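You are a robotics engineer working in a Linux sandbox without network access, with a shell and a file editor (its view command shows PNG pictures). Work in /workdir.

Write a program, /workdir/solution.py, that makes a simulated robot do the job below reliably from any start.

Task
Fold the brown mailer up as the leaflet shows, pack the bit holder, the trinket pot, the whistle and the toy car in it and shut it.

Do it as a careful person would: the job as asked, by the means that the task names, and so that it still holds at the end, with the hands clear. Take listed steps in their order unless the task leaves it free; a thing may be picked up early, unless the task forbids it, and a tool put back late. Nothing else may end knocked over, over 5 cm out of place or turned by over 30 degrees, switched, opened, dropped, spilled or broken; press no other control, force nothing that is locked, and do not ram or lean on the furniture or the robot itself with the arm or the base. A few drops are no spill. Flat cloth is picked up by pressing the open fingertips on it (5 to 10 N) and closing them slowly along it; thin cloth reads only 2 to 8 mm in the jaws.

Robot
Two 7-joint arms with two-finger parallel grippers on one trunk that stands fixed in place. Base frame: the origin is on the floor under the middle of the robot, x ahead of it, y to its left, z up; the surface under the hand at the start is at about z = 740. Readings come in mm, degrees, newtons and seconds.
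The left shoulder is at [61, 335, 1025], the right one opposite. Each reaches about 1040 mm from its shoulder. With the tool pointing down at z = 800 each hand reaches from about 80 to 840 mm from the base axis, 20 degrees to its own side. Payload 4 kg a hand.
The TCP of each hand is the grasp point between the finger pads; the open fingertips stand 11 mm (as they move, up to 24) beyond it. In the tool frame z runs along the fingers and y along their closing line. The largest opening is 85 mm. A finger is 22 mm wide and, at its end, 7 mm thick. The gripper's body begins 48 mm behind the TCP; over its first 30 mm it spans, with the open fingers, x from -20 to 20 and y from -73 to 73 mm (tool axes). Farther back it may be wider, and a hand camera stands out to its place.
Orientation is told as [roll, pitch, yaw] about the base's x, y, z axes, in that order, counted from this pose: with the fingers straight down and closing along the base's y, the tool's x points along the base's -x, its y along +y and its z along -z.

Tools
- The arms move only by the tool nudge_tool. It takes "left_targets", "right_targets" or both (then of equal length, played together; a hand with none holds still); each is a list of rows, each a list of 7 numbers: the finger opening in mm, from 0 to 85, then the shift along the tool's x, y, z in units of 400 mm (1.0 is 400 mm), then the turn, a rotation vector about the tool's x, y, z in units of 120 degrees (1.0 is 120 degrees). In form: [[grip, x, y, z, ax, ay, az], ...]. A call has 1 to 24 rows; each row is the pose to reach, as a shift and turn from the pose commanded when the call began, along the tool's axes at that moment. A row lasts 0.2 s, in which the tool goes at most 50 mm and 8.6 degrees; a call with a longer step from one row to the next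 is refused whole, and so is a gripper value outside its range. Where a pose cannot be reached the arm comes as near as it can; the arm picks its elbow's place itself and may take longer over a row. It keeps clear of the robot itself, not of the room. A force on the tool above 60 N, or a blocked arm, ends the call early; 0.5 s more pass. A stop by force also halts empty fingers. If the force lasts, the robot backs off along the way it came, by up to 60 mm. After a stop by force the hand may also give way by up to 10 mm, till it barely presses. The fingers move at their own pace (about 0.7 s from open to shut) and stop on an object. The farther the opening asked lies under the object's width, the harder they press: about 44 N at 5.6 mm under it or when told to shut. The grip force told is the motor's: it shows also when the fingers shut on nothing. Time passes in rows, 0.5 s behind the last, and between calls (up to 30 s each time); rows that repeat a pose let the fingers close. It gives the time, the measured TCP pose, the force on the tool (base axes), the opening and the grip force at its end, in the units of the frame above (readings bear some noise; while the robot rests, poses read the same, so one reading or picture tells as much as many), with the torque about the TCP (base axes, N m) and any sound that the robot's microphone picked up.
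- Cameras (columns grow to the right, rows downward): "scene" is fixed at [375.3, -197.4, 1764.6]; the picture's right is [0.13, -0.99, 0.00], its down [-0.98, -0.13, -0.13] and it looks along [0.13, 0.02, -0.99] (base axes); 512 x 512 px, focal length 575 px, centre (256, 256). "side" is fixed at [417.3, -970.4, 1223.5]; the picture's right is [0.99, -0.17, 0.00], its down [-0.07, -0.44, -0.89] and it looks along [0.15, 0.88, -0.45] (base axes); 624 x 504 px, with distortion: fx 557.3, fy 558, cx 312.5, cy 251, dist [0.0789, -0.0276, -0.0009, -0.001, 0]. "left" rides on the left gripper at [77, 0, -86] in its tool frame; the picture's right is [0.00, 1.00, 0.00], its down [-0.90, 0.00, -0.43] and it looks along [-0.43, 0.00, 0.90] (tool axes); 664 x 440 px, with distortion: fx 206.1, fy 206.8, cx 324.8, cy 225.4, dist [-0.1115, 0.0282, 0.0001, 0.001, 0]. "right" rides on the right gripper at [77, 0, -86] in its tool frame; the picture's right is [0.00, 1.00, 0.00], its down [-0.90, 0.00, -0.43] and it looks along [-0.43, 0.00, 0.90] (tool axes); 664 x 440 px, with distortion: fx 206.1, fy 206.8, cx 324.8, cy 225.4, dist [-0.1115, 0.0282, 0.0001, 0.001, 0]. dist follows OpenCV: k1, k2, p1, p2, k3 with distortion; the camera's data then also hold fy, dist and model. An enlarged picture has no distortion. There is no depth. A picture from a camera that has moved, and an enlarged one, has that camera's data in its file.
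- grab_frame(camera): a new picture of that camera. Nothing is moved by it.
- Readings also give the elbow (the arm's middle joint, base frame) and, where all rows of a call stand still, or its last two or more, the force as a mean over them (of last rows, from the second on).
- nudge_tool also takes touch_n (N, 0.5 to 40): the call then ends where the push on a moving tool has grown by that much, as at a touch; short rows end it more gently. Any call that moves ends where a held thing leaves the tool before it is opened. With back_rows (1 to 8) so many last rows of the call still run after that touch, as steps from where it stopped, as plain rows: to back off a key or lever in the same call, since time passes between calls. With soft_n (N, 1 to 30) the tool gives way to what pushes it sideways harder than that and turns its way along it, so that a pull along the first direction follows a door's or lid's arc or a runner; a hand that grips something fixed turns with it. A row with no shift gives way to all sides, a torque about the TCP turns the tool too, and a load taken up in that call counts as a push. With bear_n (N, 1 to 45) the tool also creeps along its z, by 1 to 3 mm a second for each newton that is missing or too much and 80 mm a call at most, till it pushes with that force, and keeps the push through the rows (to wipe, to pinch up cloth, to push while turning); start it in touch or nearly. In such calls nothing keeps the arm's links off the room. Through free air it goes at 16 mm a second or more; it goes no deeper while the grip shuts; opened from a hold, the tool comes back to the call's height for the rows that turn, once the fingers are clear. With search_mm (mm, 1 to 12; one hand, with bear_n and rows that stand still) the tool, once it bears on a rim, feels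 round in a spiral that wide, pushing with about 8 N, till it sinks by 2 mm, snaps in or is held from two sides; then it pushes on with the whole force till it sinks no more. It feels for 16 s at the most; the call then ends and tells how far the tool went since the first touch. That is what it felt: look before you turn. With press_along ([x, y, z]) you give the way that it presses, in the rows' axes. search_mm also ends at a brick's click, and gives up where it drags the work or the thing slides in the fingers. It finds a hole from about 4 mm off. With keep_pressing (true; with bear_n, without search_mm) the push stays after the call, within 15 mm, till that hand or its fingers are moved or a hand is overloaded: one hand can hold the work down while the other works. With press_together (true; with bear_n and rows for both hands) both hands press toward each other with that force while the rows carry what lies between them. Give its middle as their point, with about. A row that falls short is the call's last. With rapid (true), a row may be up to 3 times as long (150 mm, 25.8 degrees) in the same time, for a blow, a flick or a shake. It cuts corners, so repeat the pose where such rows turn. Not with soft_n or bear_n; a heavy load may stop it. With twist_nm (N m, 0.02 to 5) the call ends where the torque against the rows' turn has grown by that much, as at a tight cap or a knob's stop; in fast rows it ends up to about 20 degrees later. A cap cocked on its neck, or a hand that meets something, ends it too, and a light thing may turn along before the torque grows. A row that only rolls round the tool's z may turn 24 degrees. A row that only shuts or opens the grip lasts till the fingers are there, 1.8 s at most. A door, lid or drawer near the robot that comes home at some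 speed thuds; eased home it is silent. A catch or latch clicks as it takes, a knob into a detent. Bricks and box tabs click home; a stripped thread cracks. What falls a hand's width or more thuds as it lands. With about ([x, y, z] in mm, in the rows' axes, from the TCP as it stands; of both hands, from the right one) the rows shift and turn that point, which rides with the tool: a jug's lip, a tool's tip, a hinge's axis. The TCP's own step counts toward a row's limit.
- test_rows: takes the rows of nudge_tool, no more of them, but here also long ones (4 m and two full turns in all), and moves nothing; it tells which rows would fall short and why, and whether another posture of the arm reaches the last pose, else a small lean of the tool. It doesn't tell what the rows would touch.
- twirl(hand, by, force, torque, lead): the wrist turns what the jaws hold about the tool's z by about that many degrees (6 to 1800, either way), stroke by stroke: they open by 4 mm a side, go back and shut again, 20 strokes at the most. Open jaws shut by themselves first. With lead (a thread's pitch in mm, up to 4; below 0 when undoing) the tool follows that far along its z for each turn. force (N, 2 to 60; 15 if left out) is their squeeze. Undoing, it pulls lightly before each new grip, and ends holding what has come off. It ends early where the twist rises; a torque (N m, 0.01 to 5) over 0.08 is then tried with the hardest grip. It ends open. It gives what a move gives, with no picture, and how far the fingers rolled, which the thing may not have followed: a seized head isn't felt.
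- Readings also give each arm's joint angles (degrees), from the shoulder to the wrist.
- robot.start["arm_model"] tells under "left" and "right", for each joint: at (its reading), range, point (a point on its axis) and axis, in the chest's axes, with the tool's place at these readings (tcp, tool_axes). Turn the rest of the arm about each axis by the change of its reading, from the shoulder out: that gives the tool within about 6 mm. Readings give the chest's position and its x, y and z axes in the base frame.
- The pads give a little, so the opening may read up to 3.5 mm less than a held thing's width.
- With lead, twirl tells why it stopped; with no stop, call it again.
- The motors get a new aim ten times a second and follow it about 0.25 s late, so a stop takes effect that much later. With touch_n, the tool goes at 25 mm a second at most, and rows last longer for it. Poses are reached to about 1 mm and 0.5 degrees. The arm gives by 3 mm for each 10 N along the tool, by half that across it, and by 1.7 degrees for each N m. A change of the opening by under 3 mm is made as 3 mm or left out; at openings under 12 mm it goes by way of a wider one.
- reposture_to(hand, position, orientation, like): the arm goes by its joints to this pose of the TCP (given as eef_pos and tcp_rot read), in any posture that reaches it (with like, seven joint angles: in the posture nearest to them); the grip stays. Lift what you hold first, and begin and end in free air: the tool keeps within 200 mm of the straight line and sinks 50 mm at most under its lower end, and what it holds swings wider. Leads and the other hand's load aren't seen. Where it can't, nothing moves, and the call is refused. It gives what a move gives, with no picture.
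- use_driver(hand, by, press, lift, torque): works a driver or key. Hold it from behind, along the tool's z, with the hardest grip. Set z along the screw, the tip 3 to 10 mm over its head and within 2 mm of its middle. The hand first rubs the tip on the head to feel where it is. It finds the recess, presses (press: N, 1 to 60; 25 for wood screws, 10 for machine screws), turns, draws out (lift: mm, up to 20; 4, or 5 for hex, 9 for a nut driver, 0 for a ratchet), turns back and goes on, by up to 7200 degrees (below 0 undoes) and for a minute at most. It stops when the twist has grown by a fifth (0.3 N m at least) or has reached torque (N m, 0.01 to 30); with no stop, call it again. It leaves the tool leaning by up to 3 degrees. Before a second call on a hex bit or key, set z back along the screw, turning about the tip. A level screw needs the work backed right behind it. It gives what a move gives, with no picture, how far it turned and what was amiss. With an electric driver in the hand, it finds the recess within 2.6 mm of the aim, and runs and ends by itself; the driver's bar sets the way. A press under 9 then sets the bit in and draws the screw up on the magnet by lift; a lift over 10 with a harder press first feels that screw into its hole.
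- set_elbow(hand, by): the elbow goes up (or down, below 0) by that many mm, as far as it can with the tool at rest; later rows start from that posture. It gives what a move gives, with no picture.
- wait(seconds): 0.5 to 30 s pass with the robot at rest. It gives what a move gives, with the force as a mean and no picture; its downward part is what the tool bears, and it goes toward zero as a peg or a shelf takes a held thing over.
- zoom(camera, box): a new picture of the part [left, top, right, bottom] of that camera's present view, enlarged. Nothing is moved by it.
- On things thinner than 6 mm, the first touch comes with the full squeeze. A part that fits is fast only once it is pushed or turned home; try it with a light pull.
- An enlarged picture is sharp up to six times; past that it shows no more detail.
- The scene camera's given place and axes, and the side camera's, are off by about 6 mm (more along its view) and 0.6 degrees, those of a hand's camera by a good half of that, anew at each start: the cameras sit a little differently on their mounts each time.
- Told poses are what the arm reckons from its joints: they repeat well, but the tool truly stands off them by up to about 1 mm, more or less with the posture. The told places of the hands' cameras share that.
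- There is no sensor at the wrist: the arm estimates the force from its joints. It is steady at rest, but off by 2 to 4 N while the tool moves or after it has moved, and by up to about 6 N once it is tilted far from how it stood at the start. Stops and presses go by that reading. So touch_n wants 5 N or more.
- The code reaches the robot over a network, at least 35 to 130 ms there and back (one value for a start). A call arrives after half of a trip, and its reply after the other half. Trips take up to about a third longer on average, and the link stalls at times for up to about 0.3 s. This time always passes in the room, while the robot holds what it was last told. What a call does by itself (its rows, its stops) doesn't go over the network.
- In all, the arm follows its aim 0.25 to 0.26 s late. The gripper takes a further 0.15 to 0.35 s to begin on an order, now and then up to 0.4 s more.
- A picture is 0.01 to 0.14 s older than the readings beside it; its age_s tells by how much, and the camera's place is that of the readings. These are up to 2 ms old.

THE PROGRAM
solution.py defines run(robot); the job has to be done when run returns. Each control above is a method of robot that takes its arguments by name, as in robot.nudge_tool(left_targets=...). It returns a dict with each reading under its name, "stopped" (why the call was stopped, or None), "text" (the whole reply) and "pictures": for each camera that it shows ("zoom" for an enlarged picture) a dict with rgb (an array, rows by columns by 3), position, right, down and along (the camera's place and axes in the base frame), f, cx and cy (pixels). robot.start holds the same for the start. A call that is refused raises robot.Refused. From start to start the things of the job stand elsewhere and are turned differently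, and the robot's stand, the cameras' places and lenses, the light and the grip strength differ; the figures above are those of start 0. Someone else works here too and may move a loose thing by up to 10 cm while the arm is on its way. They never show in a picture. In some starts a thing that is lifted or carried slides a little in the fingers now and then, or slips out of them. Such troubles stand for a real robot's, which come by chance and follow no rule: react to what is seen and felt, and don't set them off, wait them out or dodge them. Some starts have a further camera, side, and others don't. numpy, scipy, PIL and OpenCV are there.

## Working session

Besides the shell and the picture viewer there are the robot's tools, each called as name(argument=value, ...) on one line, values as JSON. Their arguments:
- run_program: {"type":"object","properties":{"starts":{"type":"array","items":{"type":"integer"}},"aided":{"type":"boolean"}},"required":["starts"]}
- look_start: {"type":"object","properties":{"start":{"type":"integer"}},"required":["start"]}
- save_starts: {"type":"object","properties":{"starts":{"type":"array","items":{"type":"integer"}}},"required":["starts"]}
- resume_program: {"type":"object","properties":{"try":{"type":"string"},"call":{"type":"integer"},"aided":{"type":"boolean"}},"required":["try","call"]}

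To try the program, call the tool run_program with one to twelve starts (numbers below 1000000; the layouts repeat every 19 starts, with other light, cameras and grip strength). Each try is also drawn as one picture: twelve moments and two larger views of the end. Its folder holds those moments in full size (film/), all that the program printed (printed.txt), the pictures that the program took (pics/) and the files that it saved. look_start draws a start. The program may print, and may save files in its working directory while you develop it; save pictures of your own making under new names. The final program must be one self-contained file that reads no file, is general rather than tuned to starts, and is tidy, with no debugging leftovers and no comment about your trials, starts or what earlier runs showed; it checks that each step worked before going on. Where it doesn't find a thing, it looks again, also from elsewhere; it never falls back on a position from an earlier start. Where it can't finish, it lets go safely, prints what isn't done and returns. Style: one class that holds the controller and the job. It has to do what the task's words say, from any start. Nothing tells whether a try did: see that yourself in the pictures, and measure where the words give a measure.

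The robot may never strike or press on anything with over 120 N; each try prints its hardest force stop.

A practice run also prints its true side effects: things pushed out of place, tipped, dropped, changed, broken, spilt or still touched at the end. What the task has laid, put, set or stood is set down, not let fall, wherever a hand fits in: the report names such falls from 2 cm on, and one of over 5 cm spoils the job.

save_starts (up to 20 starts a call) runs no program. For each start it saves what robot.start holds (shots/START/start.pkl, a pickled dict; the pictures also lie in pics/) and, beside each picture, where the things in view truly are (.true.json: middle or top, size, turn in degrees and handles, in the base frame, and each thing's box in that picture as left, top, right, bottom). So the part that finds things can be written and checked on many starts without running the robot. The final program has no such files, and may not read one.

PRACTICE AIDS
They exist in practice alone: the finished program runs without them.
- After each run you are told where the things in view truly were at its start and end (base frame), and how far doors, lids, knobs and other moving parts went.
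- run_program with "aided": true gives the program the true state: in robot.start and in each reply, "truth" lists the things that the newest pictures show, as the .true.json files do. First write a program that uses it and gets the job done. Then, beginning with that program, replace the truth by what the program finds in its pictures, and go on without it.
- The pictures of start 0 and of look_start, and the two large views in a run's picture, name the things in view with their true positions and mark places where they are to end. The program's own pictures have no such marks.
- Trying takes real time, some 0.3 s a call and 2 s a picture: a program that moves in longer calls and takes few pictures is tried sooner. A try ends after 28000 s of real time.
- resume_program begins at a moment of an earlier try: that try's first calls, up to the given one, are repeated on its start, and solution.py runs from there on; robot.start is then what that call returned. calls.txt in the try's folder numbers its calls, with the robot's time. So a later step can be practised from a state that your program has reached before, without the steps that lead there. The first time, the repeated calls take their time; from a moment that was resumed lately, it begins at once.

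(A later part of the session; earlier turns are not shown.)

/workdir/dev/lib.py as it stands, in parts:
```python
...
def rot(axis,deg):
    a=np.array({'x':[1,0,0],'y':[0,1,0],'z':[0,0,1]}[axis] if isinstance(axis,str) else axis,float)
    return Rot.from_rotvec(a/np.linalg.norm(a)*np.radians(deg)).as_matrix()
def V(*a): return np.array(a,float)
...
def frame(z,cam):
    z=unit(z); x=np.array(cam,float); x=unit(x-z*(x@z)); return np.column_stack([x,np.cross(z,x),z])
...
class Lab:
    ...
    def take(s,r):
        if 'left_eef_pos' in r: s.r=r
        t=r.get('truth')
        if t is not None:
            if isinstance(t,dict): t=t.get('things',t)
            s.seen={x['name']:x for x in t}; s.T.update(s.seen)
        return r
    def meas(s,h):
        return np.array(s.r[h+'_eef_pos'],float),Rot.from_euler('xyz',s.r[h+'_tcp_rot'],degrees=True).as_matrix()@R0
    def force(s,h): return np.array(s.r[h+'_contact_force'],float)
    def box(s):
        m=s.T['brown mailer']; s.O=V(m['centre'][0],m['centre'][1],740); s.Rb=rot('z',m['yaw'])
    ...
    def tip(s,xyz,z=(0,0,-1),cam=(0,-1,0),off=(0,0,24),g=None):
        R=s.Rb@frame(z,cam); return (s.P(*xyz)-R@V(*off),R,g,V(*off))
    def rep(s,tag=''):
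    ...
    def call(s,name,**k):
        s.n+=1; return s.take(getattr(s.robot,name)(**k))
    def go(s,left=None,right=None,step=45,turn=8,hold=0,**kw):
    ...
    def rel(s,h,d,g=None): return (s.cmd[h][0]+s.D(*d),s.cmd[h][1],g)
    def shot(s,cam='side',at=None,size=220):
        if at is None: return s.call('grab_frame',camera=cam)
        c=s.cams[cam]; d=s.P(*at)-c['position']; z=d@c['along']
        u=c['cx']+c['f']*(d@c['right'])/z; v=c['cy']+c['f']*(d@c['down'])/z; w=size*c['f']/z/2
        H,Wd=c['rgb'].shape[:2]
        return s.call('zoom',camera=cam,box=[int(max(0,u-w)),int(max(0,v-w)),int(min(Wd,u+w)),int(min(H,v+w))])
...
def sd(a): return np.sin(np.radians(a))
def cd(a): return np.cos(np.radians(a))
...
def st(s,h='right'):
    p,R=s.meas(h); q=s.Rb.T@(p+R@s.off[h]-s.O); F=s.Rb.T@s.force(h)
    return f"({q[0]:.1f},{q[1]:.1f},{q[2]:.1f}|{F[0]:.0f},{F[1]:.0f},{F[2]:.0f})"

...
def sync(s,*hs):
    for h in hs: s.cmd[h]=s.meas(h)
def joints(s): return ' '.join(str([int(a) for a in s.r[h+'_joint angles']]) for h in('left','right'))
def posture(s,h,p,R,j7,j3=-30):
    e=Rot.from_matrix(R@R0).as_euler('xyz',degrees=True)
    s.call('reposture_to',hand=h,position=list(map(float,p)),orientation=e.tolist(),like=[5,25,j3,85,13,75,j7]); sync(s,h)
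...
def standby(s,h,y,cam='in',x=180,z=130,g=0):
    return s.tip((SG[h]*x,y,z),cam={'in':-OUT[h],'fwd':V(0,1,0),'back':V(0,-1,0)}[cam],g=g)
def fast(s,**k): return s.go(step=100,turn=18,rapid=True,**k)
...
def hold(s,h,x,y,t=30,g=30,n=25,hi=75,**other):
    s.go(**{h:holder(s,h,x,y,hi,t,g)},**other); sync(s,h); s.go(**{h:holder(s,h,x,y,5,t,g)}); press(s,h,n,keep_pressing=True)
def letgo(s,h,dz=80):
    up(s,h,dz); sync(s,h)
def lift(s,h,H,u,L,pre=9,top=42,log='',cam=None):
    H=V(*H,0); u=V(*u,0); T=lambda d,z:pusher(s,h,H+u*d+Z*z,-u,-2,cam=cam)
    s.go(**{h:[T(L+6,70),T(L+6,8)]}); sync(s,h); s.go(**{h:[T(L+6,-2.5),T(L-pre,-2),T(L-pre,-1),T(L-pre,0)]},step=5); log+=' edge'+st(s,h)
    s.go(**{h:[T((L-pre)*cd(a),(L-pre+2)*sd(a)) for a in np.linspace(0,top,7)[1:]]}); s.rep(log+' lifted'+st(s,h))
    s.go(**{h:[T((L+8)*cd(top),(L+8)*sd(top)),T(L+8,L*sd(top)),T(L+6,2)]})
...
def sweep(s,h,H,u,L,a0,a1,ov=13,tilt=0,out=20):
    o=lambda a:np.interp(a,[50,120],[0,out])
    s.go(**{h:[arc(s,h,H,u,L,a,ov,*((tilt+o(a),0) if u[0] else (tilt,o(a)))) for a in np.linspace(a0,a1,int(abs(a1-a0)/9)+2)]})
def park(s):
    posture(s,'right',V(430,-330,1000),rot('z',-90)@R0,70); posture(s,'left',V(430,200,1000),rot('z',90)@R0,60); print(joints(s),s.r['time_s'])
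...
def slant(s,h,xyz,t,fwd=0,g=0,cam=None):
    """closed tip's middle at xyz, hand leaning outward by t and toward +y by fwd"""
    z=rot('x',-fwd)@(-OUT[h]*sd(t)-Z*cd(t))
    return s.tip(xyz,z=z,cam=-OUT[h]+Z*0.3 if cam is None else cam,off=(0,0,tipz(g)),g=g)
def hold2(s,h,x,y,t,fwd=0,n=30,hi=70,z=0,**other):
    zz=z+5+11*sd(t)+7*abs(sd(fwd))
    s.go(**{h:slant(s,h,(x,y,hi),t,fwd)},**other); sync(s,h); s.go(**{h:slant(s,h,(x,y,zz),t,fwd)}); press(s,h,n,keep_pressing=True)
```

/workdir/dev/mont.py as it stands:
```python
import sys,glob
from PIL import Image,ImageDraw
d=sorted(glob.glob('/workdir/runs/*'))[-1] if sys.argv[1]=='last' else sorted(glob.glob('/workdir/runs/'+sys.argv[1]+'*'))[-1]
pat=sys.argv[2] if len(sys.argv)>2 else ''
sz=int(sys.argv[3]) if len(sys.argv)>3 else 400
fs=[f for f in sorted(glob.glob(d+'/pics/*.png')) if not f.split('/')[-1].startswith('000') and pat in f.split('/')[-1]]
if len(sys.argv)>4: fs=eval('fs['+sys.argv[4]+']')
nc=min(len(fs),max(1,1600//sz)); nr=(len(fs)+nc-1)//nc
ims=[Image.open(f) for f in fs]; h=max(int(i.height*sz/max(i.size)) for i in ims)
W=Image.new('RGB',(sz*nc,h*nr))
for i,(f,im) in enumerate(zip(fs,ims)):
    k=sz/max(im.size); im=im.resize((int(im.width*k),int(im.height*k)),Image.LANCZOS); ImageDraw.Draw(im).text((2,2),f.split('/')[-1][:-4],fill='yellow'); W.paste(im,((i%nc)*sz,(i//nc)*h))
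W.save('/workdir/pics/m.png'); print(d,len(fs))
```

View /workdir/pics/m.png

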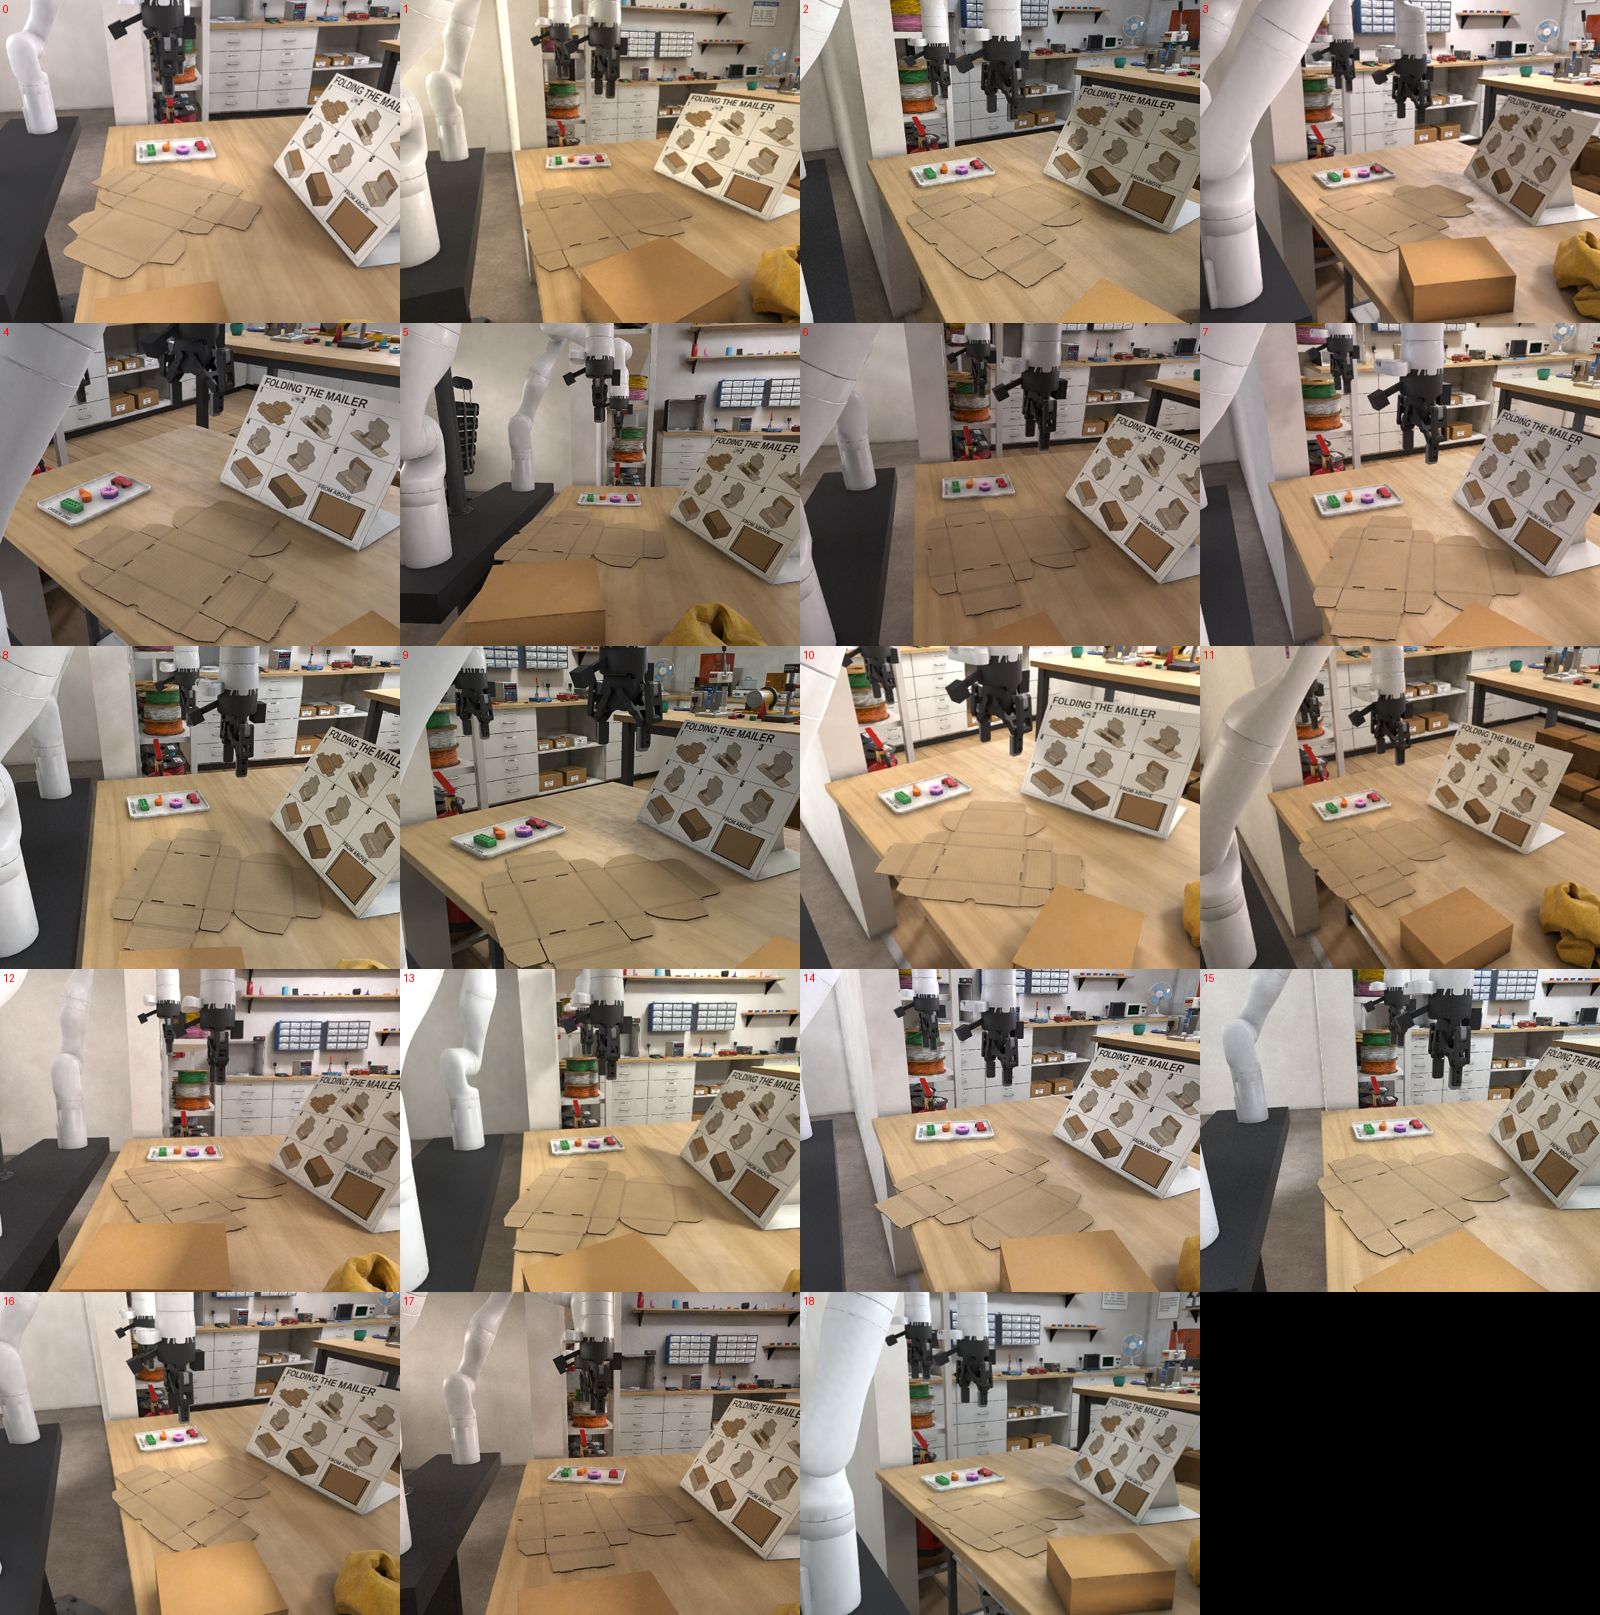

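```bash
cd /workdir && cat > dev/fk.py <<'E'
import pickle,numpy as np
from scipy.spatial.transform import Rotation as Rot
M=pickle.load(open('/workdir/shots/11/start.pkl','rb'))['arm_model']
def fk(h,q):
    m=M[h]; R=np.eye(3); t=np.zeros(3); pts=[]; ax=[]
    for p,a,q0,qi in zip(m['point'],m['axis'],m['at'],q):
        p=np.array(p); a=np.array(a); pts.append(R@p+t+[0,0,1025]); ax.append(R@a)
        Ri=Rot.from_rotvec(a*np.radians(qi-q0)).as_matrix(); t=R@(p-Ri@p)+t; R=R@Ri
    return np.array(pts),np.array(ax),R@np.array(m['tcp'])+t+[0,0,1025],R@np.array(m['tool_axes']).T
if __name__=='__main__':
    for h,q in(('left',[-7,54,-25,86,-38,41,110]),('left',[-9,43,-22,98,-45,43,116]),('right',[-59,72,-50,128,-4,10,128]),('left',[4,62,-40,84,16,28,53]),('left',[45,52,35,66,-32,68,-10])):
        p,a,t,R=fk(h,q); print(h,'elbow',p[3].round(),'wrist',p[5].round(),'tcp',t.round(),R[:,2].round(2))
E
python3 dev/fk.py; python3 - <<'E'
import json
for k in range(19):
    t={x['name']:x for x in json.load(open(f'/workdir/shots/{k}/pics/000_scene.true.json'))['things']}
    t.update({x['name']:x for x in json.load(open(f'/workdir/shots/{k}/pics/000_side.true.json'))['things']})
    print(k,[(n[:12],x['centre'][:2],x['yaw']) for n,x in t.items() if n in('brown mailer','order tray')],[n for n in t if 'mailer' not in n and n not in('order tray','whistle','toy car','bit holder','trinket pot')])
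E
```

```text
left elbow [ 396.  377. 1274.] wrist [ 594.  262. 1060.] tcp [604.  45. 839.] [ 0.03 -0.7  -0.71]
left elbow [ 341.  380. 1334.] wrist [ 537.  287. 1107.] tcp [546.  71. 886.] [ 0.03 -0.7  -0.72]
right elbow [ 259. -676. 1160.] wrist [ 355. -459.  953.] tcp [ 401. -223.  758.] [ 0.15  0.76 -0.63]
left elbow [ 429.  311. 1226.] wrist [ 554.   96. 1034.] tcp [561. -59. 766.] [ 0.02 -0.5  -0.87]
left elbow [ 301.   99. 1281.] wrist [ 589.   36. 1171.] tcp [597.  17. 863.] [ 0.03 -0.06 -1.  ]
0 [('brown mailer', [473.0, -188.0], 143.0), ('order tray', [505.0, 70.0], -90.0)] []
1 [('brown mailer', [398.0, -311.0], -85.0), ('order tray', [509.0, 134.0], -101.0)] []
2 [('brown mailer', [446.0, -197.0], -78.0), ('order tray', [510.0, 137.0], -93.0)] []
3 [('brown mailer', [439.0, -163.0], -78.0), ('order tray', [505.0, 170.0], -90.0)] []
4 [('brown mailer', [440.0, -222.0], -80.0), ('order tray', [503.0, 137.0], -86.0)] []
5 [('brown mailer', [327.0, -186.0], -96.0), ('order tray', [456.0, 177.0], -89.0)] []
6 [('brown mailer', [388.0, -100.0], -89.0), ('order tray', [447.0, 219.0], -94.0)] []
7 [('brown mailer', [441.0, -163.0], -121.0)] []
8 [('brown mailer', [390.0, -221.0], -113.0), ('order tray', [405.0, 166.0], -88.0)] []
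9 [('brown mailer', [408.0, -154.0], -109.0), ('order tray', [502.0, 178.0], -84.0)] []
10 [('brown mailer', [492.0, -113.0], -45.0), ('order tray', [555.0, 270.0], -90.0)] []
11 [('brown mailer', [428.0, -128.0], -88.0), ('order tray', [556.0, 170.0], -93.0)] []
12 [('brown mailer', [413.0, -160.0], -68.0)] []
13 [('brown mailer', [362.0, -111.0], -111.0)] []
14 [('brown mailer', [455.0, -142.0], -161.0), ('order tray', [513.0, 182.0], -105.0)] []
15 [('brown mailer', [423.0, -276.0], -71.0), ('order tray', [506.0, 113.0], -89.0)] []
16 [('brown mailer', [479.0, -221.0], -66.0), ('order tray', [554.0, 164.0], -89.0)] []
17 [('brown mailer', [423.0, -237.0], -86.0), ('order tray', [502.0, 73.0], -108.0)] []
18 [('brown mailer', [466.0, -143.0], -84.0)] []
```

```bash
cd /workdir && cat > dev/e9.py <<'E'
def run(robot):
    s=Lab(robot); s.box(); s.cams=robot.start['pictures']; s.show=''
    park(s); s.shot('scene'); s.shot('left')
    for p in (V(450,-250,1050),V(650,-250,1050)):
        s.go(right=(p,frame(V(0,0.77,-0.64),V(0,-1,-1)*-1)))
        s.go(right=(p,frame(V(0,1,0.15),V(0,0,1)))); s.shot('right'); print(joints(s),s.r['right_elbow'])
E
cat dev/lib.py dev/e9.py > solution.py
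```

```text
(no output)
```

run_program(starts=[11], aided=true)

```text
start 11: the program ran to its end; ended at 18 s after 10 calls; force stops 0; side effects: none; picture: runs/030_start11/film.png
truly, at the start (base frame, mm): brown mailer middle [428.0, -128.0, 741.0], turned -88.0 degrees; bit holder middle [482.0, 169.0, 753.0], turned -90.0 degrees; brown mailer inside top [432.0, -128.0, 743.0], turned -88.0 degrees; trinket pot middle [580.0, 148.0, 753.0], turned -83.0 degrees; whistle middle [531.0, 188.0, 752.0], turned -98.0 degrees; toy car middle [641.0, 170.0, 754.0], turned -87.0 degrees; order tray middle [556.0, 170.0, 746.0], turned -93.0 degrees; brown mailer right back ear middle [522.0, -246.0, 741.0], turned to 0.0 degrees (shut 90.0, open 0.0); brown mailer right outer wall middle [433.0, -255.0, 741.0], turned to 0.0 degrees (shut 90.0, open 0.0); brown mailer right wall top middle [435.0, -287.0, 741.0], turned to 0.0 degrees (shut 90.0, open 0.0); brown mailer back wall middle [518.0, -124.0, 741.0], turned to -0.0 degrees (shut 90.0, open 0.0); brown mailer right inner wall middle [436.0, -319.0, 741.0], turned to 0.0 degrees (shut 90.0, open 0.0); brown mailer right lid wing middle [613.0, -228.0, 741.0], turned to 0.0 degrees (shut 90.0, open 0.0); brown mailer left inner wall middle [419.0, 64.0, 741.0], turned to 0.0 degrees (shut 90.0, open 0.0); brown mailer lid middle [607.0, -120.0, 741.0], turned to -0.0 degrees (shut 90.0, open 0.0); brown mailer right front ear middle [344.0, -254.0, 741.0], turned to 0.0 degrees (shut 90.0, open 0.0)
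truly, at the end (base frame, mm): brown mailer middle [428.0, -128.0, 741.0], turned -88.0 degrees; bit holder middle [482.0, 169.0, 753.0], turned -90.0 degrees; brown mailer inside top [432.0, -128.0, 743.0], turned -88.0 degrees; trinket pot middle [580.0, 148.0, 753.0], turned -83.0 degrees; whistle middle [531.0, 188.0, 752.0], turned -98.0 degrees; toy car middle [641.0, 170.0, 754.0], turned -87.0 degrees; order tray middle [556.0, 170.0, 746.0], turned -93.0 degrees; brown mailer left inner wall middle [419.0, 64.0, 741.0], turned to 0.0 degrees (shut 90.0, open 0.0); brown mailer left wall top middle [421.0, 32.0, 741.0], turned to 0.0 degrees (shut 90.0, open 0.0); brown mailer right lid wing middle [613.0, -228.0, 741.0], turned to 0.0 degrees (shut 90.0, open 0.0); brown mailer left outer wall middle [422.0, 0.0, 741.0], turned to 0.0 degrees (shut 90.0, open 0.0); brown mailer right back ear middle [522.0, -246.0, 741.0], turned to 0.0 degrees (shut 90.0, open 0.0); brown mailer lid middle [607.0, -120.0, 741.0], turned to -0.0 degrees (shut 90.0, open 0.0); brown mailer left back ear middle [512.0, -2.0, 741.0], turned to 0.0 degrees (shut 90.0, open 0.0); brown mailer tuck flap middle [692.0, -116.0, 741.0], turned to -0.0 degrees (shut 90.0, open 0.0); brown mailer left front ear middle [333.0, -10.0, 741.0], turned to 0.0 degrees (shut 90.0, open 0.0)
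truly, parts that move: brown mailer right back ear turns from 90 (shut) to 0 (open) degrees: 0 at the start, 0 to 0 on the way, 0 at the end; brown mailer right outer wall turns from 90 (shut) to 0 (open) degrees: 0 at the start, 0 to 0 on the way, 0 at the end; brown mailer right wall top turns from 90 (shut) to 0 (open) degrees: 0 at the start, 0 to 0 on the way, 0 at the end; brown mailer back wall turns from 90 (shut) to 0 (open) degrees: -0 at the start, -0 to -0 on the way, -0 at the end; brown mailer right inner wall turns from 90 (shut) to 0 (open) degrees: 0 at the start, 0 to 0 on the way, 0 at the end; brown mailer right lid wing turns from 90 (shut) to 0 (open) degrees: 0 at the start, 0 to 0 on the way, 0 at the end; brown mailer left inner wall turns from 90 (shut) to 0 (open) degrees: 0 at the start, 0 to 0 on the way, 0 at the end; brown mailer lid turns from 90 (shut) to 0 (open) degrees: -0 at the start, -0 to -0 on the way, -0 at the end
[-3, 16, -30, 98, 9, 67, 61] [-16, 12, -19, 102, 4, 66, 85] 8.8
[-3, 16, -30, 98, 9, 67, 61] [-49, 55, -29, 105, -56, 91, 148] [280.0, -594.9, 1265.8]
[-3, 16, -30, 98, 9, 67, 61] [-34, 70, -31, 61, -61, 95, 122] [383.0, -555.9, 1170.9]
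```

```bash
cd /workdir && python3 dev/mont.py last '' 664
```

```text
/workdir/runs/030_start11 4
```

View /workdir/pics/m.png

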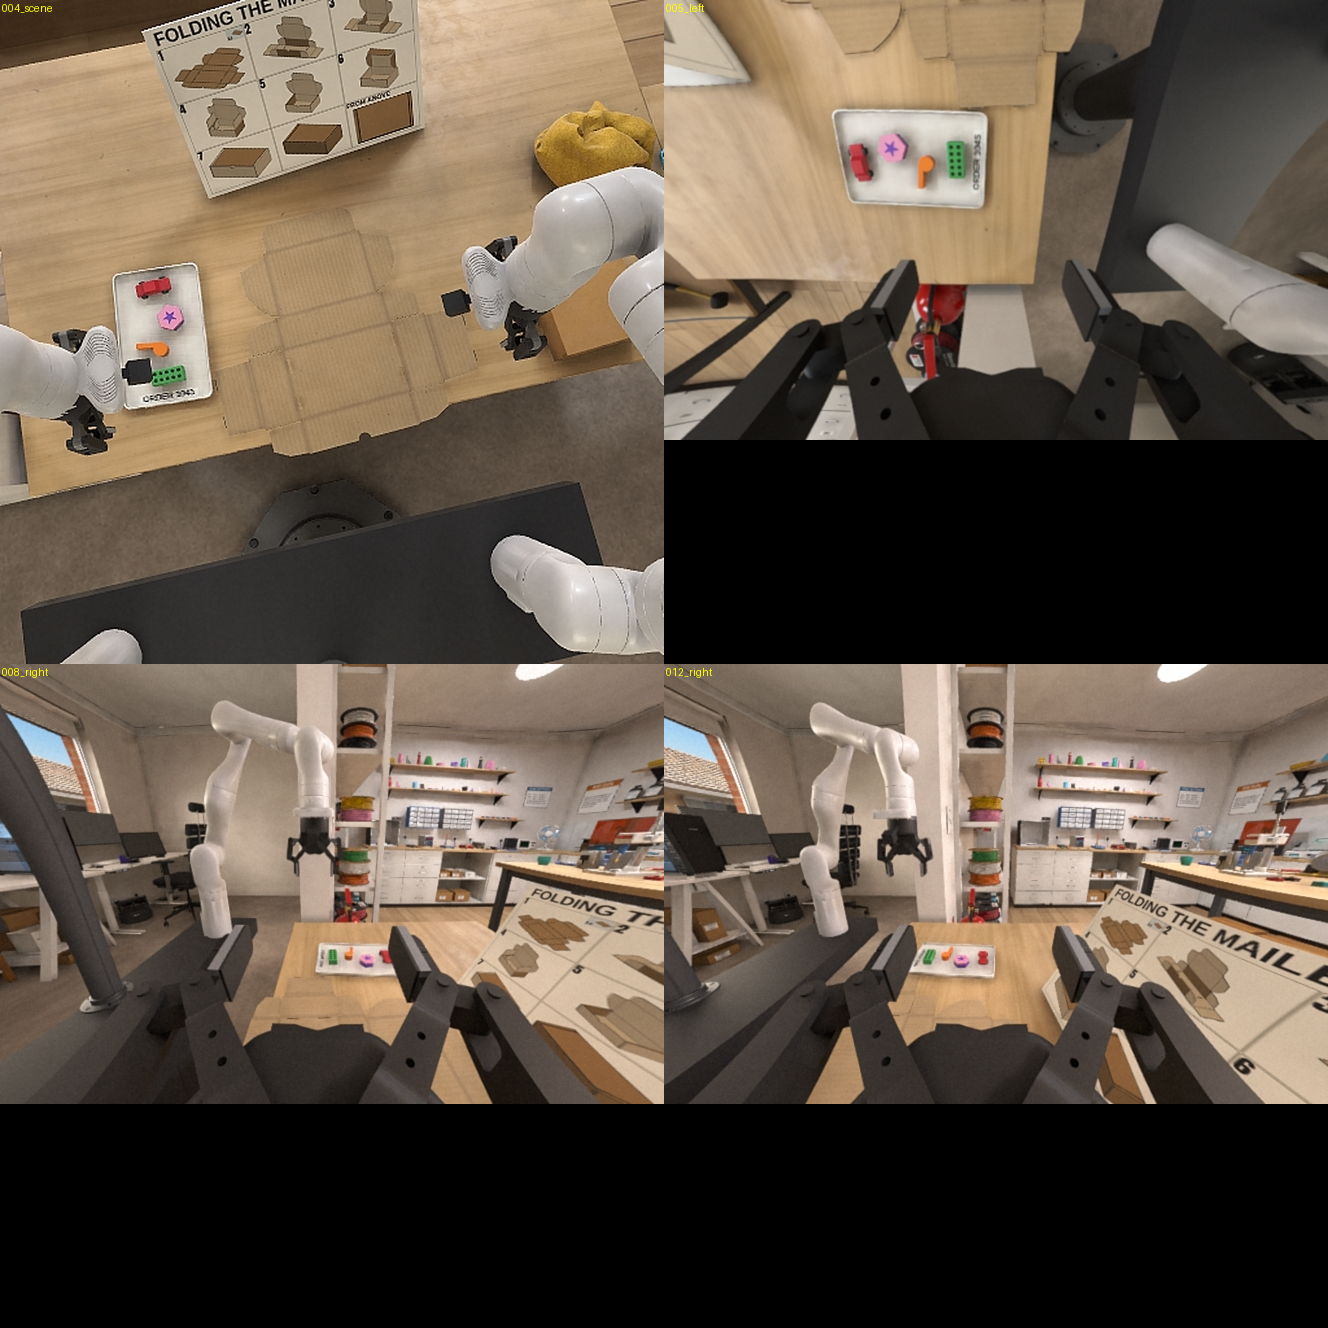

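```bash
cd /workdir
grep -l "lid=" runs/*/printed.txt; grep -h " B=\| lid=" runs/0[0-2]*/printed.txt | cut -c1-200 | head -30; grep -h "F=[0-9]" runs/00*/printed.txt | cut -c1-220 | head -40
```

```text
runs/021_start6/printed.txt
runs/029_start11/printed.txt
[7] lift box=[392.0, -103.0, 742.0],-89.0,1 B=1 F=12 | r [41.7, -112.9, 15.2] F=[0, -6, -3] w=41.5
[8] 283 box=[387.0, -100.0, 741.0],-89.0,0 lid=1 | r [0.2, 288.2, 1.9] F=[1, 10, 0] w=31.6
[9] a6  B=3 lid=4 tuck=1 | r [0.9, 286.3, 24.8] F=[2, 9, 1] w=31.6
[10] a12 box=[387.0, -101.0, 741.0],-89.0,0 B=6 lid=8 tuck=3 | r [0.9, 282.1, 48.5] F=[2, 8, -1] w=31.3
[11] a20  B=10 lid=12 tuck=5 | r [1.0, 272.9, 77.7] F=[2, 6, 1] w=31.3
[12] a30  B=10 lid=24 tuck=6 | r [0.9, 253.9, 110.9] F=[2, 6, 3] w=31.3
[13] a45  lid=10 tuck=1 | r [0.5, 211.4, 149.6] F=[1, 1, 0] w=30.4
[19] released  lid=10 tuck=1 | r [0.1, 260.1, 149.1] F=[2, 0, 0] w=30.4
[22] 10(-108.1,179.7,26.8|-3,-2,-4)(70.6,-34.3,10.9|4,2,34) box=[429.0, -127.0, 742.0],-88.0,0 lid=2 Lw=55
[23] 20(-104.2,176.7,45.2|-3,0,-3)(70.7,-34.2,10.9|4,3,34) box=[430.0, -128.0, 742.0],-89.0,0 lid=5 Lw=62
[15] lift box=[389.0, -101.0, 741.0],-89.0,0 F=1 | r [39.9, -111.7, 24.7] F=[2, 1, 1] w=70.4
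[16] under  F=1 | r [40.0, -105.3, 11.9] F=[1, 1, 1] w=70.4
[18] to 45  F=1 | r [39.5, -88.2, 25.4] F=[1, 1, -1] w=70.4
[20] back  F=1 | r [40.5, -99.3, 5.7] F=[0, -1, 1] w=70.4
[21] wait  F=1 | r [39.8, -99.7, 6.7] F=[2, 1, 1] w=70.4
[22] to 70  F=1 | r [40.3, -74.9, 33.8] F=[0, 1, 0] w=70.4
[24] back  F=1 | r [39.7, -99.6, 5.7] F=[3, 2, 0] w=70.4
[25] wait  F=1 | r [39.7, -99.4, 6.0] F=[3, 2, 0] w=70.4
[26] to 90  F=1 | r [40.0, -63.3, 36.5] F=[2, 1, 0] w=70.4
[28] back  F=1 | r [40.3, -99.8, 5.9] F=[1, 0, 0] w=70.4
[29] wait  F=1 | r [40.3, -99.8, 6.2] F=[2, 0, -1] w=70.4
[30] to 110  F=1 | r [40.2, -47.4, 47.7] F=[2, 1, 0] w=70.4
[32] back  F=1 | r [40.0, -100.8, 6.1] F=[1, -1, 0] w=70.4
[33] wait  F=1 | r [39.9, -100.5, 6.3] F=[1, -1, 0] w=70.4
[34] to 130  F=1 | r [39.8, -32.8, 39.2] F=[3, 0, 2] w=70.4
[36] back  F=1 | r [40.0, -100.9, 6.5] F=[1, 1, 1] w=70.4
[37] wait  F=1 | r [39.9, -100.6, 6.6] F=[1, 1, 1] w=70.4
[38] to 150  F=1 | r [40.2, -21.5, 27.0] F=[1, 0, 0] w=70.4
[40] back  F=1 | r [40.2, -99.9, 6.3] F=[2, 0, 0] w=70.4
[41] wait  F=1 | r [40.2, -100.1, 6.2] F=[2, 0, 0] w=70.4
[6] lift box=[389.0, -101.0, 742.0],-88.0,0 F=5 | r [41.7, -116.8, 4.7] F=[2, -5, -1] w=71.3
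[15] lift box=[398.0, -104.0, 741.0],-85.0,0 F=1 | r [40.0, -94.6, 31.1] F=[1, 1, -1] w=50.5
```

```bash
cd /workdir && cat >> dev/fk.py <<'E'
def ik(h,p,R,q0,iters=60):
    q=np.array(q0,float)
    for _ in range(iters):
        P,A,t,Q=fk(h,q); e=np.r_[(p-t)/1000,Rot.from_matrix(R@Q.T).as_rotvec()]
        if np.abs(e).max()<1e-5: break
        J=np.vstack([np.cross(A,(t-P)/1000).T,A.T]); d=J.T@np.linalg.solve(J@J.T+1e-6*np.eye(6),e)
        q+=np.degrees(d*min(1,0.1/np.abs(d).max()))
    return q
def swivel(h,q,deg):
    P,A,p,R=fk(h,q); q=np.array(q,float)
    for _ in range(int(abs(deg))):
        P,A,t,Q=fk(h,q); J=np.vstack([np.cross(A,(t-P)/1000).T,A.T]); n=np.linalg.svd(J)[2][-1]
        v=np.cross(A[:3],P[3]-P[:3]).T@n[:3]; u=P[5]-P[1]; u/=np.linalg.norm(u); r=np.cross(u,P[3]-P[1])
        q=ik(h,p,R,q+n*np.sign(deg)*(r@r)/(v@r))
    return q
E
cd dev && python3 - <<'E'
from fk import *
exec(open('lib.py').read())
q=np.array([-3,16,-30,98,9,67,61.])
for d in (0,10,20,30,40):
    w=swivel('left',q,d); print(d,w.round(),fk('left',w)[0][3].round())
# replay of run 29's left arm by min-norm IK
def path(h,q,p1,R1,n=30):
    _,_,p0,Ra=fk(h,q); rv=Rot.from_matrix(R1@Ra.T).as_rotvec()
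    for f in np.linspace(0,1,n+1)[1:]: q=ik(h,p0*(1-f)+p1*f,Rot.from_rotvec(rv*f).as_matrix()@Ra,q)
    return q
_,_,p1,R1=fk('left',[45,52,35,66,-32,68,-10]); w=path('left',q,p1,R1); print(w.round(),'true [45,52,35,66,-32,68,-10]')
_,_,p1,R1=fk('left',[-7,54,-25,86,-38,41,110]); w=path('left',w,p1,R1); print(w.round(),'true [-7,54,-25,86,-38,41,110]')
_,_,p1,R1=fk('left',[-9,43,-22,98,-45,43,116]); w=path('left',w,p1,R1); print(w.round(),'true [-9,43,-22,98,-45,43,116]')
q=np.array([-16,12,-19,102,4,66,85.])
for t in ([-14,57,-32,90,-5,35,91],[-59,72,-50,128,-4,10,128]):
    _,_,p1,R1=fk('right',t); q=path('right',q,p1,R1); print(q.round(),t)
q=np.array([-16,12,-19,102,4,66,85.])
for t in ([-49,55,-29,105,-56,91,148],[-34,70,-31,61,-61,95,122]):
    _,_,p1,R1=fk('right',t); q=path('right',q,p1,R1); print(q.round(),t)
E
```

```text
0 [ -3.  16. -30.  98.   9.  67.  61.] [ 173.  342. 1430.]
10 [21. 13.  1. 99.  0. 66. 70.] [ 154.  300. 1434.]
20 [ 47.  14.  34. 100.  -9.  67.  80.] [ 139.  255. 1432.]
30 [ 64.  19.  58. 100. -17.  69.  89.] [ 129.  209. 1422.]
40 [ 72.  24.  73. 100. -25.  72.  97.] [ 125.  164. 1406.]
[ 27.  49.  -5.  65.   2.  63. -31.] true [45,52,35,66,-32,68,-10]
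[-22.  68. -60.  85.  17.  36.  69.] true [-7,54,-25,86,-38,41,110]
[-30.  60. -64.  97.  15.  34.  67.] true [-9,43,-22,98,-45,43,116]
[-13.  56. -29.  90.  -9.  35.  94.] [-14, 57, -32, 90, -5, 35, 91]
[-59.  72. -50. 128.  -1.  10. 125.] [-59, 72, -50, 128, -4, 10, 128]
[-50.  55. -30. 105. -56.  90. 148.] [-49, 55, -29, 105, -56, 91, 148]
[-34.  70. -30.  61. -62.  95. 122.] [-34, 70, -31, 61, -61, 95, 122]
```

```bash
cd /workdir && cat > dev/fake.py <<'E'
"""kinematic stand-in: min-norm IK only, to check reach and elbow places offline"""
import sys,json,pickle,numpy as np
sys.path.insert(0,'/workdir/dev')
from fk import *
R0=np.diag([-1.,1,-1])
class Fake:
    class Refused(Exception): pass
    def __init__(s,k,truth=None):
        s.start=pickle.load(open(f'/workdir/shots/{k}/start.pkl','rb')); s.t=0; s.n=0; s.log=[]
        T={}
        for c in('scene','side','left','right'): T.update({x['name']:x for x in json.load(open(f'/workdir/shots/{k}/pics/000_{c}.true.json'))['things']})
        s.truth=list(T.values()); s.start['truth']=s.truth
        s.q={h:np.array(s.start[h+'_joint angles'],float) for h in('left','right')}; s.g={h:85 for h in s.q}
    def reply(s,text=''):
        r={'stopped':None,'text':text,'time_s':round(s.t,1),'pictures':{},'truth':s.truth}; s.n+=1
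        for h,q in s.q.items():
            P,A,t,R=fk(h,q); r.update({h+'_eef_pos':t.tolist(),h+'_tcp_rot':Rot.from_matrix(R@R0).as_euler('xyz',degrees=True).tolist(),h+'_contact_force':[0,0,0],h+'_width':s.g[h],h+'_joint angles':q.tolist(),h+'_elbow':P[3].round().tolist()})
        return r
    def check(s,h,p):
        P,A,t,R=fk(h,s.q[h]); rg=np.array(M[h]['range']); q=s.q[h]; s.log.append((s.n,h,q.copy(),P))
        if np.linalg.norm(t-p)>2 or (q<rg[:,0]+3).any() or (q>rg[:,1]-3).any(): return f'{h} out of reach {q.round()}'
        return ''
    def nudge_tool(s,left_targets=None,right_targets=None,**k):
        text=''
        for h,rows in(('left',left_targets),('right',right_targets)):
            if rows is None: continue
            _,_,p,R=fk(h,s.q[h])
            for r in rows:
                t=p+R@np.array(r[1:4])*400; s.q[h]=ik(h,t,R@Rot.from_rotvec(np.radians(np.array(r[4:])*120)).as_matrix(),s.q[h]); s.g[h]=r[0]; text=text or s.check(h,t)
            n=len(rows)
        s.t+=0.2*n+0.6
        return s.reply(text)
    def reposture_to(s,hand,position,orientation,like):
        p=np.array(position); R=Rot.from_euler('xyz',orientation,degrees=True).as_matrix()@R0; q=ik(hand,p,R,like,200)
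        for _ in range(30): q=ik(hand,p,R,q+0.3*(np.array(like)-q))
        s.q[hand]=q; s.t+=4; return s.reply(s.check(hand,p))
    def wait(s,seconds): s.t+=seconds; return s.reply()
    def zoom(s,**k): return s.reply()
    def grab_frame(s,**k): return s.reply()
if __name__=='__main__':
    g={}; exec(open('/workdir/solution.py').read(),g); f=Fake(int(sys.argv[1]))
    try: g['run'](f)
    finally:
        L=[(P[3][1],n,P[3].round()) for n,h,q,P in f.log if h=='left' and P[3][0]>200]
        if L: print('left elbow max',max(L,key=lambda x:x[0])[1:])
        print('time',f.t,'calls',f.n)
E
cat dev/lib.py dev/e8.py > solution.py; python3 dev/fake.py 11 | grep -v "^\[[0-9]*\] "
```

```text
[-3, 16, -28, 98, 8, 67, 61] [-18, 12, -22, 102, 5, 66, 84] 8
[-22, 68, -60, 85, 16, 35, 68] [-59, 71, -51, 129, -3, 10, 125]
[-30, 61, -64, 96, 15, 33, 66] [-59, 71, -51, 129, -3, 10, 125]
left elbow max (35, array([ 373.,  524., 1230.]))
time 56.20000000000001 calls 37
```

```bash
cd /workdir && cat >> dev/lib.py <<'E'
def park(s):
    posture(s,'right',V(430,-330,1000),rot('z',-90)@R0,70)
    s.call('reposture_to',hand='left',position=[430,200,1000],orientation=[0,0,90],like=[72,24,73,100,-25,72,97]); sync(s,'left'); print(joints(s),s.r['time_s'])
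def hinge(p,axis,a):
    T=np.eye(4); T[:3,:3]=rot(axis,a); T[:3,3]=p; return T
def Tlid(B,L): return hinge((0,61.4,1.4),'x',B)@hinge((0,58,0),'x',L)
def Twing(sg,B,L,W): return Tlid(B,L)@hinge((sg*86,0,0),'y',-sg*W)
def onpanel(s,T,p,back,cam,g):
    return s.tip(T[:3,:3]@V(*p)+T[:3,3],z=-T[:3,:3]@V(*back),cam=T[:3,:3]@V(*cam),off=(0,0,24),g=g)
def el(s): return ' el'+str([int(a) for a in s.r['left_elbow']])
E
cat > dev/e8.py <<'E'
def run(robot):
    s=Lab(robot); s.box(); s.cams=robot.start['pictures']; s.show=''
    park(s)
    fast(s,left=standby(s,'left',165),right=standby(s,'right',200,'fwd'))
    hold(s,'left',-20,175,30,40,n=30); W=('right',(86,205),(1,0),49); lift(s,*W); sweep(s,*W,12,66,out=0); s.rep('wing'+el(s)); sweep(s,*W,66,25,out=0)
    s.go(right=s.rel('right',(15,0,70))); letgo(s,'left'); s.rep('free'); s.box()
    G=lambda B,L,W,g,r=28:onpanel(s,Twing(1,B,L,W),(r,84,0),(cd(15),sd(15),0),(0,1,0),g)
    s.go(left=slant(s,'left',(-50,-35,90),35,-15),right=G(0,0,50,40,90))
    hold2(s,'left',-50,-35,35,-15,n=30); s.rep('held'+st(s,'left')+el(s)); print(joints(s))
    s.go(right=[G(0,0,42,40,65),G(0,0,42,40,48),G(0,0,50,34)]); s.go(right=G(0,0,50,0),hold=3); s.rep('grip'+st(s)+str(s.r['right_width'])); s.shot('right'); s.carry=1
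    for a in ((10,0,48),(20,0,42),(30,0,35),(45,0,25),(60,0,15),(90,-5,0),(110,-12,-5),(125,-20,-10),(135,-25,-12)):
        s.go(right=G(*a,0),step=20,turn=5); s.rep(f'{a}'+st(s)+st(s,'left'))
    s.shot('scene',(0,60,80),500); s.shot('left'); print(joints(s))
    s.call('wait',seconds=6); s.go(right=[G(110,-20,-12,0),G(80,-10,-5,0)]); s.go(right=G(80,-10,-5,40),hold=2); s.carry=0; s.go(right=G(80,-10,-5,40,100)); s.rep('set'); s.shot('scene',(0,60,80),500); s.shot('right'); print(joints(s))
E
cat dev/lib.py dev/e8.py > solution.py; python3 dev/fake.py 11 | cut -c1-150
```

```text
[69, 24, 72, 100, -24, 73, 98] [-18, 12, -22, 102, 5, 66, 84] 8
[9]  edge(126.0,205.0,0.0|0,0,0) lifted(115.7,205.0,28.1|0,0,0) box=[428.0, -128.0, 741.0],-88.0,0  
[11] wing el[334, 71, 1212]   
[14] free   
[18] held(-50.0,-35.0,13.1|0,0,0) el[192, 38, 1298]   
[66, 49, 36, 128, -127, 49, 162] [-17, 70, -17, 42, -18, 92, 18]
[20] grip(104.0,203.4,22.8|0,0,0)0.0   
[22] (10, 0, 48)(104.7,197.6,46.6|0,0,0)(-50.0,-35.0,13.1|0,0,0)   
[23] (20, 0, 42)(106.8,188.4,67.6|0,0,0)(-50.0,-35.0,13.1|0,0,0)   
[24] (30, 0, 35)(108.9,176.3,86.3|0,0,0)(-50.0,-35.0,13.1|0,0,0)   
[25] (45, 0, 25)(111.4,153.4,110.2|0,0,0)(-50.0,-35.0,13.1|0,0,0)   
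[26] (60, 0, 15)(113.0,126.1,128.0|0,0,0)(-50.0,-35.0,13.1|0,0,0)   
[27] (90, -5, 0)(114.0,68.7,143.1|0,0,0)(-50.0,-35.0,13.1|0,0,0)   
[28] (110, -12, -5)(113.9,32.3,139.4|0,0,0)(-50.0,-35.0,13.1|0,0,0)   
[29] (125, -20, -10)(113.6,11.1,131.3|0,0,0)(-50.0,-35.0,13.1|0,0,0)   
[30] (135, -25, -12)(113.4,-2.9,123.3|0,0,0)(-50.0,-35.0,13.1|0,0,0)   
[66, 49, 36, 128, -127, 49, 162] [-63, 77, -61, 99, -3, 61, 135]
[36] set   
[66, 49, 36, 128, -127, 49, 162] [-47, 81, -49, 61, -15, 92, 100]
left elbow max (14, array([ 206.,   99., 1345.]))
time 56.00000000000001 calls 38
```

```bash
cd /workdir && sed -i 's/like=\[72,24,73,100,-25,72,97\]/like=[47,14,34,100,-9,67,80]/' dev/lib.py && cat dev/lib.py dev/e8.py > solution.py; python3 dev/fake.py 11 | grep -v "^\[[0-9]*\] (" | cut -c1-150
```

```text
[45, 15, 34, 99, -9, 67, 80] [-18, 12, -22, 102, 5, 66, 84] 8
[9]  edge(126.0,205.0,0.0|0,0,0) lifted(115.7,205.0,28.1|0,0,0) box=[428.0, -128.0, 741.0],-88.0,0  
[11] wing el[374, 152, 1242]   
[14] free   
SHORT 15 ['left out of reach [  40.   31.   -1.  127. -128.   20.  172.]']
left elbow max (14, array([ 280.,  237., 1371.]))
time 28.400000000000002 calls 15
```

run_program(starts=[11], aided=true)

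```text
start 11: the program ran to its end; ended at 66 s after 39 calls; force stops 0; side effects: order box is still touched; picture: runs/031_start11/film.png
truly, at the start (base frame, mm): brown mailer middle [428.0, -128.0, 741.0], turned -88.0 degrees; bit holder middle [482.0, 169.0, 753.0], turned -90.0 degrees; brown mailer inside top [432.0, -128.0, 743.0], turned -88.0 degrees; trinket pot middle [580.0, 148.0, 753.0], turned -83.0 degrees; whistle middle [531.0, 188.0, 752.0], turned -98.0 degrees; toy car middle [641.0, 170.0, 754.0], turned -87.0 degrees; order tray middle [556.0, 170.0, 746.0], turned -93.0 degrees; brown mailer right back ear middle [522.0, -246.0, 741.0], turned to 0.0 degrees (shut 90.0, open 0.0); brown mailer right outer wall middle [433.0, -255.0, 741.0], turned to 0.0 degrees (shut 90.0, open 0.0); brown mailer right wall top middle [435.0, -287.0, 741.0], turned to 0.0 degrees (shut 90.0, open 0.0); brown mailer back wall middle [518.0, -124.0, 741.0], turned to -0.0 degrees (shut 90.0, open 0.0); brown mailer right inner wall middle [436.0, -319.0, 741.0], turned to 0.0 degrees (shut 90.0, open 0.0); brown mailer right lid wing middle [613.0, -228.0, 741.0], turned to 0.0 degrees (shut 90.0, open 0.0); brown mailer left inner wall middle [419.0, 64.0, 741.0], turned to 0.0 degrees (shut 90.0, open 0.0); brown mailer lid middle [607.0, -120.0, 741.0], turned to -0.0 degrees (shut 90.0, open 0.0); brown mailer right front ear middle [344.0, -254.0, 741.0], turned to 0.0 degrees (shut 90.0, open 0.0)
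truly, at the end (base frame, mm): brown mailer middle [429.0, -129.0, 741.0], turned -87.0 degrees; bit holder middle [482.0, 169.0, 753.0], turned -90.0 degrees; brown mailer inside top [433.0, -128.0, 743.0], turned -87.0 degrees; trinket pot middle [580.0, 148.0, 753.0], turned -83.0 degrees; whistle middle [531.0, 188.0, 752.0], turned -98.0 degrees; toy car middle [641.0, 170.0, 754.0], turned -87.0 degrees; brown mailer left outer wall middle [422.0, -1.0, 742.0], turned to 0.0 degrees (shut 90.0, open 0.0); brown mailer left front ear middle [334.0, -11.0, 742.0], turned to 0.0 degrees (shut 90.0, open 0.0); brown mailer front wall middle [339.0, -133.0, 742.0], turned to 0.0 degrees (shut 90.0, open 0.0); brown mailer right lid wing middle [539.0, -232.0, 853.0], turned to 0.1 degrees (shut 90.0, open 0.0); brown mailer left wall top middle [421.0, 31.0, 742.0], turned to -0.0 degrees (shut 90.0, open 0.0); brown mailer left back ear middle [494.0, -3.0, 767.0], turned to 0.0 degrees (shut 90.0, open 0.0); brown mailer back wall middle [501.0, -125.0, 769.0], turned to 69.1 degrees (shut 90.0, open 0.0); brown mailer left inner wall middle [419.0, 63.0, 742.0], turned to -0.0 degrees (shut 90.0, open 0.0); brown mailer right back ear middle [506.0, -247.0, 767.0], turned to 0.0 degrees (shut 90.0, open 0.0); brown mailer left lid wing middle [529.0, -15.0, 853.0], turned to 0.1 degrees (shut 90.0, open 0.0)
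truly, parts that move: brown mailer right back ear turns from 90 (shut) to 0 (open) degrees: 0 at the start, 0 to 0 on the way, 0 at the end; brown mailer right outer wall turns from 90 (shut) to 0 (open) degrees: 0 at the start, 0 to 0 on the way, 0 at the end; brown mailer right wall top turns from 90 (shut) to 0 (open) degrees: 0 at the start, 0 to 0 on the way, -0 at the end; brown mailer back wall turns from 90 (shut) to 0 (open) degrees: -0 at the start, -0 to 125.9 on the way, 69.1 at the end; brown mailer right inner wall turns from 90 (shut) to 0 (open) degrees: 0 at the start, 0 to 0 on the way, 0 at the end; brown mailer right lid wing turns from 90 (shut) to 0 (open) degrees: 0 at the start, -10.7 to 67 on the way, 0.1 at the end; brown mailer left inner wall turns from 90 (shut) to 0 (open) degrees: 0 at the start, 0 to 0 on the way, -0 at the end; brown mailer lid turns from 90 (shut) to 0 (open) degrees: -0 at the start, -12.9 to 5.5 on the way, -1.2 at the end
[43, 15, 31, 99, -8, 67, 79] [-15, 12, -18, 102, 4, 65, 85] 8.4
[9]  edge(132.7,205.9,-0.2|7,-0,2) lifted(122.9,205.9,28.7|7,1,3) box=[428.0, -128.0, 742.0],-88.0,0 Rw=37
[11] wing el[382, 162, 1237]  Rw=67
[15] free box=[428.0, -128.0, 742.0],-87.0,0 Rw=32
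[19] held(-50.1,-34.5,8.8|-9,-3,30) el[435, 312, 1215] box=[428.0, -128.0, 741.0],-87.0,0 Rw=32
[3, 63, -55, 127, -37, -38, 103] [-3, 70, 26, 41, -54, 103, 31]
[21] grip(105.2,204.8,22.9|3,1,-1)2.9  Rw=50
[23] (10, 0, 48)(105.4,199.1,45.6|2,3,0)(-50.0,-34.3,8.7|-8,-3,30) box=[429.0, -128.0, 742.0],-87.0,0 lid=3 Rw=49
[24] (20, 0, 42)(107.1,190.3,66.1|2,3,-1)(-49.9,-34.3,8.7|-8,-2,30)  lid=6 Rw=43
[25] (30, 0, 35)(109.3,177.8,85.3|5,3,-1)(-49.9,-34.3,8.7|-8,-2,30)  lid=6 Rw=36
[26] (45, 0, 25)(111.6,155.5,110.0|3,4,-0)(-49.8,-34.3,8.7|-8,-2,30) box=[429.0, -128.0, 741.0],-87.0,0 B=41 lid=5 Rw=26
[27] (60, 0, 15)(113.1,128.0,128.5|3,5,-0)(-49.8,-34.3,8.7|-8,-2,30)  B=56 lid=5 Rw=16
[28] (90, -5, 0)(114.0,71.4,145.0|4,7,4)(-49.8,-34.3,8.7|-8,-2,30)  B=85 lid=2 Rw=1
[29] (110, -12, -5)(114.0,34.9,142.6|5,5,7)(-49.8,-34.3,8.7|-8,-2,30)  B=103 lid=-3 Rw=-4
[30] (125, -20, -10)(113.4,13.5,136.4|6,4,12)(-49.8,-34.3,8.7|-7,-2,30)  B=116 lid=-8 Rw=-9
[31] (135, -25, -12)(113.3,-1.8,129.3|9,0,15)(-49.8,-34.3,8.7|-8,-2,29)  B=126 lid=-13 Rw=-11
[4, 63, -55, 127, -37, -38, 103] [-37, 57, -13, 100, -43, 79, 176]
[37] set box=[429.0, -129.0, 741.0],-87.0,0 B=69
[4, 63, -55, 127, -37, -38, 103] [-32, 72, -9, 60, -44, 104, 119]
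```

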